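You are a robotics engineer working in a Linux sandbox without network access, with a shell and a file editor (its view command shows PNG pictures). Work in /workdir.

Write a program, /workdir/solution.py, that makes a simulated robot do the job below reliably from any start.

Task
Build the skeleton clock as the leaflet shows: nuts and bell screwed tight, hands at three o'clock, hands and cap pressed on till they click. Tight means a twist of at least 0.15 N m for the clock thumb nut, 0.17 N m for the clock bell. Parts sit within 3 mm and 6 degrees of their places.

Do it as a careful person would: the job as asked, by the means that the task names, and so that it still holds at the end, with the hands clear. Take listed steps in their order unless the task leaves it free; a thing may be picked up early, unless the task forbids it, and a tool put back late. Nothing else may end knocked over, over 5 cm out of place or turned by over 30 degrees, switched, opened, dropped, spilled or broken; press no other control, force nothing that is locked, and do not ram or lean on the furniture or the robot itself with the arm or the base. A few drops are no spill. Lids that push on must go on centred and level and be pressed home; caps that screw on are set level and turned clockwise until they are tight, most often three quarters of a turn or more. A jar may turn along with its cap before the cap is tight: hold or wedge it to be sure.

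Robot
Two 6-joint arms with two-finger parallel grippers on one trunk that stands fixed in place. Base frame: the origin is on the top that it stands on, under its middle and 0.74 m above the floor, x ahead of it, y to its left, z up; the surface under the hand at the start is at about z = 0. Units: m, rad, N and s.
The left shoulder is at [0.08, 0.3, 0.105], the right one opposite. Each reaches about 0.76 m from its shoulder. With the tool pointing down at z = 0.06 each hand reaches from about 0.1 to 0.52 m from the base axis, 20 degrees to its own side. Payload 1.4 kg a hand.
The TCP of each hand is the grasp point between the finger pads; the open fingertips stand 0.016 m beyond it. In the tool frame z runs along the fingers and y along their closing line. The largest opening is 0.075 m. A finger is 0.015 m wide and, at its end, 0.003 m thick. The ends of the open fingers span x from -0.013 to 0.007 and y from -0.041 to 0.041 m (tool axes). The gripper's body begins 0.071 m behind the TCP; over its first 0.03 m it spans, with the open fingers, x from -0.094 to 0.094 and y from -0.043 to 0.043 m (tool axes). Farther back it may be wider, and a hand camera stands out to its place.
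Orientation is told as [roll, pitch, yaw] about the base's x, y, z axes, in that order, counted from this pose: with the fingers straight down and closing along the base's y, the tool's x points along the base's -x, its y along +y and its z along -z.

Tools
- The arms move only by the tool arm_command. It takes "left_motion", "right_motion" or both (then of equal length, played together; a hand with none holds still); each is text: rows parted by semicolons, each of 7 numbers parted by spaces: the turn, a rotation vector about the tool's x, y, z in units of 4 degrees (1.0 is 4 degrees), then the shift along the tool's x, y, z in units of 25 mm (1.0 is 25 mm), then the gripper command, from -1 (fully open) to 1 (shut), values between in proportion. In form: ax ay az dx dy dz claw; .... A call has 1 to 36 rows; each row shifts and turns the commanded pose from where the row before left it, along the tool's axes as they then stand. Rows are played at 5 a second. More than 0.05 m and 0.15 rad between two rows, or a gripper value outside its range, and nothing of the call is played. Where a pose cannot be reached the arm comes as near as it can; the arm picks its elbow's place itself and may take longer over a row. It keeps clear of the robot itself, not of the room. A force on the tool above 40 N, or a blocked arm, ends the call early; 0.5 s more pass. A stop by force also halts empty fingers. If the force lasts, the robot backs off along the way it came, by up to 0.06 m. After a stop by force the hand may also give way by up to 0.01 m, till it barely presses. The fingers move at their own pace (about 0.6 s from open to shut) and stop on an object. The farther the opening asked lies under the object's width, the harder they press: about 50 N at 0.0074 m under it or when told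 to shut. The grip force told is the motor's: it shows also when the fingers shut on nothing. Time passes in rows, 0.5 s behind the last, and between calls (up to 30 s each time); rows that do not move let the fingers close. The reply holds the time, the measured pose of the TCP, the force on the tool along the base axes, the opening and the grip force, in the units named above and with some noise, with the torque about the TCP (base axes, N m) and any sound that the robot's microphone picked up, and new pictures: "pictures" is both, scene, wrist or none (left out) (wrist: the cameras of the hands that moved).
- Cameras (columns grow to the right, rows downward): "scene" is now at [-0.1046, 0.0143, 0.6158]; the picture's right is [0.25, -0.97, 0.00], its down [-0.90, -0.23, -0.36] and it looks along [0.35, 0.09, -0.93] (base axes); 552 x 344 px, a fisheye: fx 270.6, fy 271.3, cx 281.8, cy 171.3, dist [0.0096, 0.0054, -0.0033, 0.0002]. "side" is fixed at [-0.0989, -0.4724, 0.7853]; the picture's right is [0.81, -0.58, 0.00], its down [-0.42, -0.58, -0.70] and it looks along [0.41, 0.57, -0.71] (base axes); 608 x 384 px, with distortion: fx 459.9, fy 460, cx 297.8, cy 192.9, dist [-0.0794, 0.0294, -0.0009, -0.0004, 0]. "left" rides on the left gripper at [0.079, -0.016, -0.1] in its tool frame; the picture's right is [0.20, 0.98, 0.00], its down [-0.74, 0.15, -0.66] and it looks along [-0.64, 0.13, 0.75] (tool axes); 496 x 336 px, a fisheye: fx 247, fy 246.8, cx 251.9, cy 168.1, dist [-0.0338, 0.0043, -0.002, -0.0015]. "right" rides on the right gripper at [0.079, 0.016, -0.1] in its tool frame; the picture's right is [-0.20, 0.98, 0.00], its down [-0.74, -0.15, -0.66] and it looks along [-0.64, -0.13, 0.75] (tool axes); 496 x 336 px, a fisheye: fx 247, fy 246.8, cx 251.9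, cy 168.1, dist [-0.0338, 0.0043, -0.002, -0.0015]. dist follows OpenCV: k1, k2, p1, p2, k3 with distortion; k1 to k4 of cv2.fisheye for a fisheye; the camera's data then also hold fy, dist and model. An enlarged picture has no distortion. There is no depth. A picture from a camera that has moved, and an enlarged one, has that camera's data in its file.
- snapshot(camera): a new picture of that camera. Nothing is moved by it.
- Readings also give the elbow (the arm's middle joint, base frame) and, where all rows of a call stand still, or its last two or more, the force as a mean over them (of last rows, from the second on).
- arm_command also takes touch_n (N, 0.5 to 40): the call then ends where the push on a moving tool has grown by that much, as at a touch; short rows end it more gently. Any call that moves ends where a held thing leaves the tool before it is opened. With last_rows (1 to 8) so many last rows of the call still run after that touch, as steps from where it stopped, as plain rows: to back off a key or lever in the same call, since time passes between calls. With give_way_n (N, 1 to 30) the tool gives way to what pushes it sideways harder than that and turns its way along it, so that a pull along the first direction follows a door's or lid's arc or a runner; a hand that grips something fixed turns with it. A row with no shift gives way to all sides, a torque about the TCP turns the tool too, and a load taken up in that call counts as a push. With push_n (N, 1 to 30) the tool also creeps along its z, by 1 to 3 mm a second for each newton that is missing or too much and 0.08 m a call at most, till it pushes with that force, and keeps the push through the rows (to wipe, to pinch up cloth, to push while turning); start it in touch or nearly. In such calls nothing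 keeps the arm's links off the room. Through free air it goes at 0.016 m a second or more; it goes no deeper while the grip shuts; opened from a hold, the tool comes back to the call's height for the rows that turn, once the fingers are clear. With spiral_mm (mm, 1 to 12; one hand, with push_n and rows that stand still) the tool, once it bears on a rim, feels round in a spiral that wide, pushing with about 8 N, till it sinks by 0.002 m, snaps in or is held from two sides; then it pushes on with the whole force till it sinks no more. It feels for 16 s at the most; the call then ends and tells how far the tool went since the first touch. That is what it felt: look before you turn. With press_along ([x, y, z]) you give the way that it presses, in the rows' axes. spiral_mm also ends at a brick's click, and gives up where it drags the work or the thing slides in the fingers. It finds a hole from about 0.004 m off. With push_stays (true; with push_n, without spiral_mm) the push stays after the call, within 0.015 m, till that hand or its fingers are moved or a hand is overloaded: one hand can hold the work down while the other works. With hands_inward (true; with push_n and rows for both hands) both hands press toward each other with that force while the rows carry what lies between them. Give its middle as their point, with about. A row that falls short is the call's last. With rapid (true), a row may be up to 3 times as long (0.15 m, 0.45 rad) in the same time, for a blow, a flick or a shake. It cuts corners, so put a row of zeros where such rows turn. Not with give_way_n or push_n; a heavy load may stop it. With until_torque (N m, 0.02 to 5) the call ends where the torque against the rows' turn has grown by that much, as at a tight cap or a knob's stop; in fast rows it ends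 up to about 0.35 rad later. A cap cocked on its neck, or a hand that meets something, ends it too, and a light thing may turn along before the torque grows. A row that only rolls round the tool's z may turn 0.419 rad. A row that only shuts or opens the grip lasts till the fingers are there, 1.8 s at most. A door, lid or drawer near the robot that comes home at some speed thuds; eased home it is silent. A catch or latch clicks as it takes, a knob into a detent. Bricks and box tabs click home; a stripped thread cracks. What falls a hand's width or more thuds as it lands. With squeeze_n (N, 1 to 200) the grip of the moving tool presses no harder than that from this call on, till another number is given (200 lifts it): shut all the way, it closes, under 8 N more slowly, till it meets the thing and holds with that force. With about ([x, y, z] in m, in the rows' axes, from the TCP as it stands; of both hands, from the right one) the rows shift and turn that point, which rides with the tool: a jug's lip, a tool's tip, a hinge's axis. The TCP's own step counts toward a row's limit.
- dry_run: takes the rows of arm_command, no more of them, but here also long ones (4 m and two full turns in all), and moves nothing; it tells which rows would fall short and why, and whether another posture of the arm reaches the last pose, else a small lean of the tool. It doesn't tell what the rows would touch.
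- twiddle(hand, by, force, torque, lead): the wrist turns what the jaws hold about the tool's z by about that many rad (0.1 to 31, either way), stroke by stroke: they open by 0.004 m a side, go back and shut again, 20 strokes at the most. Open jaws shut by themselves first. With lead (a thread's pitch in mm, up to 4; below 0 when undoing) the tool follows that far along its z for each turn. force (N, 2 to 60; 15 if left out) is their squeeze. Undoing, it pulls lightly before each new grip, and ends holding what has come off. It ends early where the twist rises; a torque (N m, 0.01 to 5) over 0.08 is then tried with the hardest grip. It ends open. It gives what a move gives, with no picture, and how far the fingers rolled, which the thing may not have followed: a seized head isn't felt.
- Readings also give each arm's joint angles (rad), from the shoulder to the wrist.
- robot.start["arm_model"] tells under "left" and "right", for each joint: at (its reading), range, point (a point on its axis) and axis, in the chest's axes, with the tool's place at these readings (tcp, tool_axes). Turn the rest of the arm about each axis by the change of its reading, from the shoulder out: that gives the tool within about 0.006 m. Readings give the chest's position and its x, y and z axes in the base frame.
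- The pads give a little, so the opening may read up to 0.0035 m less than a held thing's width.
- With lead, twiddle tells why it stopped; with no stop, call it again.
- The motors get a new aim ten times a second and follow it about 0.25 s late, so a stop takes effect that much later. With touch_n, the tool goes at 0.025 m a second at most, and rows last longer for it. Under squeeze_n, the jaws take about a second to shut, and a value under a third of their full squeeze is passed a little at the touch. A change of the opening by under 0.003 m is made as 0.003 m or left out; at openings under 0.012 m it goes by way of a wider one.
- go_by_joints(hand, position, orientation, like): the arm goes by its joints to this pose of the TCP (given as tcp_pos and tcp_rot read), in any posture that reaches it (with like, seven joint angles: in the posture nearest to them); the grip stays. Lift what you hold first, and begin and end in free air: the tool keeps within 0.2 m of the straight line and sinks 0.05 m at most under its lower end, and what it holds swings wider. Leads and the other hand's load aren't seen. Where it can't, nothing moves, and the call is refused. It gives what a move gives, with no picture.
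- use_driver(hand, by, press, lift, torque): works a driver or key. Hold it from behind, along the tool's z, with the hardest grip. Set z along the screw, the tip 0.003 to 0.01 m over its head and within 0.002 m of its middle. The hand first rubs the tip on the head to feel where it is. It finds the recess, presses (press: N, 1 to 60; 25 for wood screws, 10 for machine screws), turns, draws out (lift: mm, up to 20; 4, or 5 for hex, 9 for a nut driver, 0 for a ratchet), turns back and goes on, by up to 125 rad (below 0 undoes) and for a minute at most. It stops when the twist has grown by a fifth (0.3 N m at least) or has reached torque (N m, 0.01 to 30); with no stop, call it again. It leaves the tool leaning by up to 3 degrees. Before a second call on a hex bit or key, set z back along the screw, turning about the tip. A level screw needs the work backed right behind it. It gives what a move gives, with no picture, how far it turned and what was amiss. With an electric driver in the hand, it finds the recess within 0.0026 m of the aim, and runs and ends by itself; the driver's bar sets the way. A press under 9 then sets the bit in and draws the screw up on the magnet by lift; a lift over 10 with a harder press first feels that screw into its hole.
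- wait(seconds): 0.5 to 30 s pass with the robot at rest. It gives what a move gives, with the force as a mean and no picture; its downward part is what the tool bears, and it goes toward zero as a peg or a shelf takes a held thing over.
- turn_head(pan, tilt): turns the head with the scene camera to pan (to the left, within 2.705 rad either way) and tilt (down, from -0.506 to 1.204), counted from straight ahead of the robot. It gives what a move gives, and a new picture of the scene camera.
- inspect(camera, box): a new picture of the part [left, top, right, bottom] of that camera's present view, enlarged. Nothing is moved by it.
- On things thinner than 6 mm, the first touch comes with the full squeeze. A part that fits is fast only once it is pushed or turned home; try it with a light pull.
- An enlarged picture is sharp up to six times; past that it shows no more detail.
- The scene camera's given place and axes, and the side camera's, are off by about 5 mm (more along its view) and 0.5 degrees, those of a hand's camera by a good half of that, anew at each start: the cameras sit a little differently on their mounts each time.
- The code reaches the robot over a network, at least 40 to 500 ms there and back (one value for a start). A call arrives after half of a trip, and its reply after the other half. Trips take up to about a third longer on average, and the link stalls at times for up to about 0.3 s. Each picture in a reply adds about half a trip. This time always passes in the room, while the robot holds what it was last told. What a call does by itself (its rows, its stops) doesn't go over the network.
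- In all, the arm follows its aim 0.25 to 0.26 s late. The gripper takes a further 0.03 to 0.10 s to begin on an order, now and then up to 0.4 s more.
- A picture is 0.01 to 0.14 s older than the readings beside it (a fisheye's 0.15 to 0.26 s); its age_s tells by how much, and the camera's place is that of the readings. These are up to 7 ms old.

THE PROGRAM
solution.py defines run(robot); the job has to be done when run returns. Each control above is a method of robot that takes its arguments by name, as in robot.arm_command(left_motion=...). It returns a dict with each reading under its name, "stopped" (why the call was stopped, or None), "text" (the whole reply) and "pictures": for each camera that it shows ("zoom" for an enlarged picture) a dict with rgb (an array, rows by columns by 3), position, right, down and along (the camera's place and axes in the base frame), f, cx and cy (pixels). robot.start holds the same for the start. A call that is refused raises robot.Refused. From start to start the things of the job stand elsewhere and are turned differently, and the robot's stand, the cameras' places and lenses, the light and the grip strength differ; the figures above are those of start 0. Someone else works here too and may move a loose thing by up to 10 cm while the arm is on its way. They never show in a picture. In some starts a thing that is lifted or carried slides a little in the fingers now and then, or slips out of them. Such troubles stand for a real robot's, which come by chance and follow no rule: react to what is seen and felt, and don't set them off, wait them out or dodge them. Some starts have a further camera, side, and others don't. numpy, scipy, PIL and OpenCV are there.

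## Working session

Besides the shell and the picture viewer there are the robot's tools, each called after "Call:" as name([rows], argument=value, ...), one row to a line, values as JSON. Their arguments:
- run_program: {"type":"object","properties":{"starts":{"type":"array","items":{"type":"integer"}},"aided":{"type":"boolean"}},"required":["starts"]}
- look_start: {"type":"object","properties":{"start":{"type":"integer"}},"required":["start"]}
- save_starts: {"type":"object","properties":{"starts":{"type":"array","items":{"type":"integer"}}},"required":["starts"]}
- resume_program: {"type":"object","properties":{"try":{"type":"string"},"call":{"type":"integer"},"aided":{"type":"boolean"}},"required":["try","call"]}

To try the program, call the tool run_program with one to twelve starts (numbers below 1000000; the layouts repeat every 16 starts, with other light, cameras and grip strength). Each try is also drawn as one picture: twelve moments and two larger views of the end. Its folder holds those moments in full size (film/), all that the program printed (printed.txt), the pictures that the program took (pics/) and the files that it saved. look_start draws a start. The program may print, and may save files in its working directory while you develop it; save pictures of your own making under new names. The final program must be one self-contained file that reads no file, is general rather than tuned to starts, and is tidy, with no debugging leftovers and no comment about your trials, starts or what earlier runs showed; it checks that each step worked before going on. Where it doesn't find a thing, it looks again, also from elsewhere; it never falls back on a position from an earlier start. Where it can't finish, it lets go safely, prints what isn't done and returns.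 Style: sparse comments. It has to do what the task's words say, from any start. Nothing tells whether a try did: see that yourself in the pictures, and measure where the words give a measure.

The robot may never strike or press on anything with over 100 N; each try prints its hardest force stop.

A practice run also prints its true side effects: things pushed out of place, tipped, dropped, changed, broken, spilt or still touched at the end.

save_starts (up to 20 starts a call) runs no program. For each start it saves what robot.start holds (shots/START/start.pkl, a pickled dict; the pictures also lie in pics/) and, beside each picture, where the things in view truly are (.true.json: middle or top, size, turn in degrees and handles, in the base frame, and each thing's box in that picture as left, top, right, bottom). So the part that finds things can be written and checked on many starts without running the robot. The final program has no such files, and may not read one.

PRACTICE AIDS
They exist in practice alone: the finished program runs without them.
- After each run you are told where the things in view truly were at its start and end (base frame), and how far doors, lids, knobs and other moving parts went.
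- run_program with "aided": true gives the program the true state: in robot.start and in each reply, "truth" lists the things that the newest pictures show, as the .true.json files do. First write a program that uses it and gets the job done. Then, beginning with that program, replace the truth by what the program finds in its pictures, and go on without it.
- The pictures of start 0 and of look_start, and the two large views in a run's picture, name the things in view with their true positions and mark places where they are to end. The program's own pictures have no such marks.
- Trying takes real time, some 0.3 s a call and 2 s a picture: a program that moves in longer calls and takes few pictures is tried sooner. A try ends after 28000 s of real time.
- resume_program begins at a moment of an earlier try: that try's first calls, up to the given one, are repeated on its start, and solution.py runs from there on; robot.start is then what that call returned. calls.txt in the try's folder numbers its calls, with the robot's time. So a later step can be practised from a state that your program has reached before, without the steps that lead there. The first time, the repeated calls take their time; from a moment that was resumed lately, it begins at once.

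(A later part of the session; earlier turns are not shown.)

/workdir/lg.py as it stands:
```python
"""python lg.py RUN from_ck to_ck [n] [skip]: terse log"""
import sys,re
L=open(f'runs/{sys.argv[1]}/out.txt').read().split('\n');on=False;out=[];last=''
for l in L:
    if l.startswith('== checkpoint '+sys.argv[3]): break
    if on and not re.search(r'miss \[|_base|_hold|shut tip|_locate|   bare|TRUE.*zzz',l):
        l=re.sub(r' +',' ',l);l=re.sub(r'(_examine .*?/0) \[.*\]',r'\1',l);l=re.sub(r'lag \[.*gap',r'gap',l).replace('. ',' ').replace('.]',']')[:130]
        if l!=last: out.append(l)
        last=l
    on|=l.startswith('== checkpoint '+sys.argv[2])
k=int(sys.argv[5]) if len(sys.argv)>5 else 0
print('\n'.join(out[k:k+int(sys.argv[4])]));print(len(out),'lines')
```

```bash
cd /workdir && python lg.py 051_start102 03 04 40; grep -n "locate" runs/051_start102/out.txt | awk -F'[ _]+' '$2>380 && $2<460' | head -3; python lg.py 051_start102 13 14 30 | grep -v "^plan"; python lg.py 051_start102 18 19 30 | grep -v "^plan" | head -12
```

```text
plan escape wheel [265 518 20] 0.95 tilt 1 merit 0.87
pick left escape wheel [265 518 20] tilt 1 waist 0 lean 0.18 merit 0.94
 TRUE 354 escape wheel [325 551 18] tilt 81 yaw -144.0
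 0382_examine escape 0.31/0 tilt119
Trying again: the escape wheel is not where it was.
Searching for the escape wheel.
 0475_examine escape 0.25/0 tilt47
 0484_examine escape -0.09/0 tilt129
Searching for the escape wheel.
 0635_examine escape 0.15/0 tilt44
 0644_examine escape 0.12/0 tilt105
 0653_examine escape 0.17/0 tilt111
Searching for the escape wheel.
 0708_examine escape 0.08/0 tilt56
Searching for the escape wheel.
 0824_examine escape 0.28/0 tilt59
 0833_examine escape 0.73/0 tilt81
plan escape wheel [331 551 18] 0.73 tilt 81 merit 0.0
pick left escape wheel [331 551 18] tilt 81 waist 0 lean -0.48 merit 0.93
put [101 -23 1] tilt 6 lean 0.84 merit 0.69
 857 set down tip [97.4 -33.2 37.9] gap 14.3 stopped in row 4 (left hand): the force 
 TRUE 858 escape wheel [ 98 -28 21] tilt 0 yaw 175.0
 0868_examine escape 0.89/0 tilt0
plan escape wheel [102 -28 24] 0.89 tilt 0 merit 0.89
pick left escape wheel [102 -28 24] tilt 0 waist 0 lean 0.18 merit 0.98
 896 entered 8.0 tip [348.9 129.3 89.9] gap 15.0 
 TRUE 899 escape wheel [344 130 46] tilt 0 yaw -155.0
 0902_seated escape 0.76/225 [0.5 -0.2 -0.1 -0.1 -0.0 0.0] tilt0
28 lines
pick left thumb nut [ 62 -71 9] tilt 0 waist 0 lean -0.05 merit 0.66
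 TRUE 1235 ck thumb nut [ 76 -169 7] tilt 0 yaw 69.0
 EVENT 1235 thud [103 -36 151]
 EVENT INJECTED drop at row 6 of 32 [104 -38 135] None
Trying again: injected drop.
 1265_examine thumb 0.81/0 tilt1
pick left thumb nut [ 79 -170 9] tilt 1 waist 0 lean -0.35 merit 0.83
Trying again: there is no clear way.
pick right thumb nut [ 79 -170 9] tilt 1 waist 0 lean -0.35 merit 0.54
put [100 5 0] tilt 0 lean -0.33 merit 0.88
 1301 set down tip [98.0 3.8 10.3] gap 22.4 stopped in row 3 (right hand): the force
 TRUE 1302 ck thumb nut [95 4 7] tilt 0 yaw 39.0
pick left thumb nut [100 4 11] tilt 0 waist 0 lean -0.20 merit 0.94
 1334 entered 3.3 tip [234.7 182.2 81.5] gap 22.5 stopped in row 3 (left hand): the force 
 TRUE 1335 ck thumb nut [230 185 85] tilt 0 yaw 130.0
 1338_seated thumb 0.86/149 [0.0 -0.2 1.0 0.7 1.3 -0.0] tilt1
20 lines
pick right cap [ 214 -182 2] tilt 1 waist 0 lean -0.20 merit 0.97
put [100 5 0] tilt 0 lean -0.22 merit 0.88
 1616 set down tip [100.2 3.5 4.1] gap 12.5 stopped in row 3 (right hand): the force
pick left cap [101 3 12] tilt 0 waist 0 lean -0.20 merit 0.94
 1634_examine cap 0.78/0 tilt1
Trying again: the cap lies otherwise than it seemed.
pick left cap [101 1 9] tilt 1 waist 0 lean 0.10 merit 0.74
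 1661 entered 8.1 tip [299.8 129.3 107.7] gap 12.5 stopped in row 4 (left hand): the force 
 1665_seated cap 0.83/123 [-0.3 0.4 1.3 -0.1 -0.2 -0.0] tilt0
 1676 pressed 10 None tip [301.6 129.3 119.3] gap 2.7 
 EVENT 1677 snap [295 134 134]
 1677 pressed 15 snap tip [301.2 129.3 118.1] gap 2.8 
```

```bash
cd /workdir; wc -l src/*.py
```

```text
   103 src/a_geometry.py
   126 src/b_shapes.py
   219 src/c_parts.py
   193 src/d_vision.py
   143 src/d_vision2.py
   309 src/e_arm.py
   351 src/f_bench.py
   379 src/g_hands.py
   301 src/h_build.py
  2124 total
```

```bash
cd /workdir; cat src/e_arm.py
```

```text
# ---------------------------------------------------------------- arms

STRETCHED = .68  # With a straighter elbow the force readings mean nothing.


def shot_pose(shot):
    return axes_pose(1000 * np.array(shot['position']), shot['right'], shot['down'], shot['along'])


def enlarge(robot, camera, lens, spot, radius):
    """An enlarged shot of a ball around spot, which is given in the fisheye camera's axes."""
    off = np.hypot(spot[0], spot[1]) + 1e-9
    angle = np.arctan2(off, spot[2])
    angle *= 1 + sum(k * angle ** (2 * i + 2) for i, k in enumerate(lens['dist']))
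    middle = np.array([lens['cx'], lens['cy']]) + lens['f'] * angle * spot[:2] / off
    size = np.array(lens['rgb'].shape[1::-1])
    half = int(np.clip(lens['f'] * np.arctan2(radius, norm(spot)), size[0] / 12, size[1] / 2))
    x, y = (int(k) for k in np.clip(middle, half, size - half))
    return robot.inspect(camera=camera, box=[x - half, y - half, x + half, y + half])['pictures']['zoom']


class Arm:
    """One arm with its hand camera. Poses are true ones: the readings, corrected by what the camera has shown."""
    JOINTS = [0, 1, 3, 4, 5, 6]
    HAND = np.array([(-87, -58, -99, 3, 57, -46), (-78, -37, -250, -11, 27, -90), (58, -27, -133, 89, -16, -114), (-26, -20, -35, 0, 20, -2)])
    LAG = np.array([2, 2, 2, .008, .008, .012])
    DOUBT = np.r_[.025, .02, .03, .05, .05, .03, .005, .015, .02, .01, 3, 3, 5, .006, .006, .006, 14, 14, 5]

    def __init__(self, robot, side):
        self.robot, self.side = robot, side
        start = robot.start
        model, chest = start['arm_model'][side], 1000 * np.array(start['chest position'])
        self.zero, self.limits, points, axes = (np.array(model[k])[self.JOINTS] for k in ('at', 'range', 'point', 'axis'))
        self.limits[2, 0] = STRETCHED
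        self.points, self.axes = 1000 * points + chest, axes / norm(axes, axis=1)[:, None]
        self.rest = axes_pose(1000 * np.array(model['tcp']) + chest, *model['tool_axes'])
        self.errors = np.zeros(len(self.DOUBT))
        self.claw, self.grey, self.clicked, self.fingertips, self.trail = -1., None, False, (-1., None), []
        self.take(start)
        self.aim = self.reading
        self.lens = start['pictures'][side]
        self.mount = inv(self.reading) @ shot_pose(self.lens)

    def take(self, reply):
        def get(name):
            return np.array(reply[f'{self.side}_{name}'])

        roll, pitch, yaw = get('tcp_rot')
        self.reply, self.q, self.gap = reply, get('joint angles')[self.JOINTS], 1000 * float(get('finger_gap'))
        self.force = np.array(reply.get(f'{self.side}_mean force', get('contact_force')))
        self.torque = get('wrist_torque')
        self.clicked |= any(sound in str(reply.get('heard')) for sound in ('snap', 'click'))
        self.note(at(*1000 * get('tcp_pos'), yaw) @ pose(turn=(0, pitch, 0)) @ pose(turn=(roll, 0, 0)) @ DOWN)
        return reply

    def note(self, reading):
        self.reading = reading
        self.q = self.solve(reading, self.q, true=False, margin=-1.)[0]

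    def chain(self, q):
        M, points, axes = np.eye(4), np.zeros((6, 3)), np.zeros((6, 3))
        for i, angle in enumerate(q - self.zero):
            points[i], axes[i] = M[:3, :3] @ self.points[i] + M[:3, 3], M[:3, :3] @ self.axes[i]
            joint = pose(turn=self.axes[i] * angle)
            joint[:3, 3] = self.points[i] - joint[:3, :3] @ self.points[i]
            M = M @ joint
        return M @ self.rest, points, axes

    def true_chain(self, q):
        """The chain with the joints' offsets, their sag under the hand's weight and the shift of the arm's foot."""
        M, points, axes = self.chain(q)
        lever = (M[:3, 3] + 3 * points[5]) / 4 - points[1:5]
        load = (axes[1:5, 1] * lever[:, 0] - axes[1:5, 0] * lever[:, 1]) / 300
        M, points, axes = self.chain(q + self.errors[:6] + np.r_[0, self.errors[6:10] * load, 0])
        return at(*self.errors[16:]) @ M, points + self.errors[16:], axes

    def solve(self, goal, q=None, true=True, margin=.04, stiff=200.):
        """The joint readings that come nearest to goal and the miss; stiff weighs a radian in mm."""
        low, high = self.limits[:, 0] + margin, self.limits[:, 1] - margin
        if q is None:
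            bearing = self.bearing(goal[:3, 3])
            q = np.array([-bearing, .4, 1.3, 1.2, np.pi / 2, wrap(heading_of(goal) - bearing)])
        q = np.clip(q, low, high)
        for _ in range(30):
            M, points, axes = self.true_chain(q) if true else self.chain(q)
            miss = np.r_[goal[:3, 3] - M[:3, 3], stiff * turn_of(goal @ inv(M))]
            slopes = np.vstack([np.cross(axes, M[:3, 3] - points).T, stiff * axes.T])
            pull = slopes.T @ miss
            slopes[:, (q <= low) & (pull < 0) | (q >= high) & (pull > 0)] = 0
            change = np.linalg.solve(slopes.T @ slopes + 4 * np.eye(6), slopes.T @ miss)
            q = np.clip(q + change / max(1, abs(change).max() / .4), low, high)
            if abs(change).max() < 5e-5:
                break
        return q, norm(miss)

    @property
    def foot(self):
        return self.points[0, :2] + self.errors[16:18]

    def bearing(self, point):
        return np.arctan2(*(point[:2] - self.foot)[::-1])

    def radius(self, point):
        return norm(point[:2] - self.foot)

    @property
    def tool(self):
        return self.true_chain(self.q)[0]

    @property
    def eye(self):
        """The camera's pose in tool axes."""
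        return self.mount @ pose(self.errors[10:13], self.errors[13:16])

    def look(self, point, radius, screens=()):
        spot = carry(inv(self.tool @ self.eye), point)
        shot = enlarge(self.robot, self.side, self.lens, spot, radius)
        self.note(shot_pose(shot) @ inv(self.mount))
        tool = self.tool
        picture = Picture(shot, tool @ self.eye, [(Gripper(self.gap), tool), *screens])
        if self.grey is not None:
            picture.grey = self.grey
        return picture

    def row(self, step=np.eye(4)):
        return ' '.join(f'{k:.4f}' for k in np.r_[turn_of(step) / deg(4), step[:3, 3] / 25, self.claw])

    def send(self, rows, **options):
        """Plays the rows; gives the reason if they were stopped."""
        for i in range(0, len(rows), 36):
            motion = {f'{self.side}_motion': '; '.join(rows[i:i + 36])}
            try:
                reply = self.take(self.robot.arm_command(**motion, **options))
            except self.robot.Refused as refusal:
                raise Trouble(f'a move was refused: {refusal}')
            stopped = reply['stopped'] or 'out of reach' in reply['text'] and 'a pose is out of reach'
            if stopped:
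                if 'left the tool' in stopped:
                    self.take(self.robot.wait(seconds=1.5))
                self.aim = self.reading
                return stopped
        return None

    def rows(self, poses, pace, swing=.13):
        steps = [inv(A) @ B for A, B in zip(poses, poses[1:])]
        costs = np.cumsum([0] + [max(norm(s[:3, 3]) / pace, norm(turn_of(s)) / swing, 1e-6) for s in steps])
        rows, last = [], poses[0]
        for cost in np.linspace(0, costs[-1], int(np.ceil(costs[-1])) + 1)[1:]:
            i = min(np.searchsorted(costs, cost), len(steps)) - 1
            share = (cost - costs[i]) / (costs[i + 1] - costs[i])
            now = poses[i] @ pose(share * steps[i][:3, 3], share * turn_of(steps[i]))
            rows.append(self.row(inv(last) @ now))
            last = now
        return rows

    def follow(self, *legs, pace=40., fine=True, **options):
        """Goes through each leg's joint readings; a fine move keeps the motors' aim as far ahead as it now is."""
        first = last = self.reading if fine else self.aim
        rows = []
        for leg in filter(len, legs):
            poses = [last] + [self.chain(q)[0] for q in leg]
            rows += self.rows(poses, pace) + [self.row()]
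            last = poses[-1]
        self.aim = self.aim @ inv(first) @ last
        return self.send(rows + [self.row()] * (1 if pace < 20 else 4), **options)

    def move(self, *goals, **options):
        """Straight on through the goals."""
        path = [self.q]
        for goal in goals:
            q, miss = self.solve(goal, path[-1], margin=.005)
            if miss > 2:
                raise Trouble('a pose is out of reach')
            path.append(q)
        return self.follow(path[1:], **options)

    def approach(self, goal):
        """Comes down to goal with every joint moving one set way, so that their friction always leaves the same error."""
        q, miss = self.solve(goal, self.q, margin=.005)
        if miss > 2:
            raise Trouble('a pose is out of reach')
        self.follow([np.clip(q + (.02, -.022, -.028, .025, .028, .035), *self.limits.T)], [q], pace=5)

    def settle(self, goal, within=.7, tries=3):
        for _ in range(tries):
            miss = twist(inv(self.tool) @ goal)
            if norm(miss[:3]) < within and norm(miss[3:]) < within / 100:
                break
            self.move(goal, pace=15)

    def feel(self, goal, force=8., within=1.2, early=2.5):
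        """Goes slowly to goal, unless something is in the way; gives the way that is left.
        A stop more than early before the goal may be the joints' friction, so it goes on once with more force."""
        way = goal[:3, 3] - self.tool[:3, 3]
        left, stalls, harder = norm(way), 0, 1.
        way = way / left
        while left > within and stalls < 2:
            stopped = self.move(goal, pace=5, touch_n=force * harder)
            before, left = left, (goal[:3, 3] - self.tool[:3, 3]) @ way
            if stopped and left > max(early, before - 3) and harder == 1:
                harder = 1.8
            else:
                stalls += (1 + bool(stopped)) * (left > before - .8)
        return left

    def relax(self):
        """Takes the strain out of the arm."""
        if norm((self.aim - self.reading)[:3, 3]) > 1.5:
            rows, self.aim = self.rows([self.aim, self.reading], 40), self.reading
            self.send(rows)

    def hang_free(self):
        """Corrects the reckoned aim by the reading, from which it cannot be far in free air."""
        lag = np.clip(twist(inv(self.reading) @ self.aim), -self.LAG, self.LAG)
        self.aim = self.reading @ pose(lag[:3], lag[3:])

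    def lift(self, by, pace):
        self.follow(self.column(self.tool, self.q, carry(self.tool, TIP * UP)[2] + by)[1:], pace=pace)

    def column(self, start, q, height):
        """Joint readings on the way straight up from start, leaning only where the arm has to."""
        path = [q]
        rise = height - carry(start, (0, 0, TIP))[2]
        for by in np.linspace(0, rise, int(max(rise, 0) / 15) + 2)[1:] if rise > 1 else ():
            path.append(self.solve(raised(start, by), path[-1], stiff=15.)[0])
        return path

    def route(self, q, goal, rise, drop, tuck=None, swing=1.2):
        """From q up till the fingertips are at rise, across and down from drop. If asked, the hand goes across
        drawn in to the radius tuck, and is drawn in no more than swing toward the other arm."""
        up, down = self.column(self.true_chain(q)[0], q, rise), self.column(goal, self.solve(goal)[0], drop)[::-1]
        stops = [up[-1], down[0]]
        if tuck:
            inward = -np.sign(self.foot[1])
            ways = [inward * min(inward * self.bearing(self.chain(q)[0][:3, 3]), swing) for q in stops]
            stops[1:1] = [self.solve(self.posture(way, tuck, max(rise, drop)), stiff=15.)[0] for way in ways]
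        across = [q for a, b in zip(stops, stops[1:]) for q in np.linspace(a, b, int(abs(a - b).max() / .05) + 2)[1:]]
        return up[1:], across, down[1:]

    def elbow_room(self, q, cloud=np.zeros((0, 3))):
        """How far the hand keeps from the robot's body, and the wrist from the head's mast and the cloud."""
        tool, points, axes = self.chain(q)
        foot = points[0] * (1, 1, 0)
        rods = ((60 * UP, (-130, 0, 480), 36), (34 * UP, 35 * UP, 62), (foot, foot + 60 * UP, 47), (foot + (0, -79, 36), foot + (0, 79, 36), 47),
                (points[1] - 25 * axes[1], points[1] + 25 * axes[1], 39), (points[1], points[2], 53))
        lines = np.vstack([np.linspace(a, b, 12) for a, b, _ in rods])
        near = (carry(inv(tool), lines) * (1, np.sign(foot[1]), 1))[:, None]
        hand = norm(np.maximum(np.maximum(self.HAND[:, :3] - near, near - self.HAND[:, 3:]), 0), axis=2).min(1)
        wrist = np.array([points[3], points[4], points[4] + 60 * axes[4]])
        return min((hand - np.repeat([rod[2] for rod in rods], 12)).min(), cdist(wrist, lines[:12]).min() - 62,
                   cdist(wrist + self.errors[16:], cloud[cloud[:, 2] > 60]).min(initial=99) - 42)

    def allows(self, path):
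        """Whether the robot says that it would follow these joint readings."""
        poses = [self.aim] + [self.chain(q)[0] for q in path[::-(len(path) // 30 + 1)][::-1]]
        rows = '; '.join(self.row(inv(A) @ B) for A, B in zip(poses, poses[1:]))
        try:
            return 'every row is in reach' in self.robot.dry_run(**{f'{self.side}_motion': rows})['text']
        except self.robot.Refused:
            return False

    def posture(self, bearing, radius, height):
        return tool_at(carry(at(*self.foot, height, bearing), (radius, 0, 0)), bearing)

    def ease(self, cloud, *goals):
        """How comfortably the arm goes through the goals; below zero, it can't."""
        q, ease = None, 1.
        for goal in goals:
            if goal[2, 2] > -.4 or self.radius(goal[:3, 3]) > 740:
                return -1.
            q, miss = self.solve(goal, q, margin=.07)
            if miss > .3:
                return -1.
            slack = np.minimum(q - self.limits[:, 0], self.limits[:, 1] - q).min()
            ease = min(ease, slack / .3, self.elbow_room(q, cloud) / 25, 2 - 1.8 * abs(q[4] - np.pi / 2))
        return ease

    def open(self, gap):
        self.claw = float(np.clip(1 - gap / 37.5, -1, 1))
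        return self.send([self.row()] * 2)

    def shut(self, squeeze=200):
        self.claw = 1.
        return self.send([self.row()] * 3, squeeze_n=squeeze)

    def see_fingers(self):
        """Finds the middle between the open fingertips in the camera's axes."""
        self.take(self.robot.wait(seconds=1))
        self.mount = inv(self.reading) @ shot_pose(self.robot.snapshot(camera=self.side)['pictures'][self.side])
        picture, shape = self.look(carry(self.tool, (6, 0, 5)), 56), fingers_shape(self.gap)
        picture.camera, picture.screens = self.mount, []
        starts = best_places(picture, shape, [at(0, 0, z) for z in range(-10, 11, 2)], grid((0, 0), 10, .75), .75, 6, 2)
        fit = best_of(Fit(shape, M, [picture], (4, 4, 4, .005, .005, .005), 1) for _, M in starts)
        if fit.score > self.fingertips[0]:
            self.fingertips = fit.score, carry(inv(self.mount) @ fit.pose, (0, 0, TIP))

    def adjust(self, sights, place):
        """Fits the arm's errors to sights of a thing at place, each of joint readings and the thing's pose in the camera."""
        def misses(x):
            self.errors = x * self.DOUBT
            rows = [x, (carry(self.eye, self.fingertips[1]) - TIP * UP) / .25]
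            for q, seen in sights:
                rows.append(twist(inv(self.true_chain(q)[0]) @ place @ inv(self.eye @ seen)) / (.6, .6, .6, .003, .003, .003))
            return np.concatenate(rows)

        x = least_squares(misses, self.errors / self.DOUBT, loss='soft_l1', f_scale=3, max_nfev=25).x
        return np.sqrt(np.mean(misses(x)[len(x):] ** 2))
```

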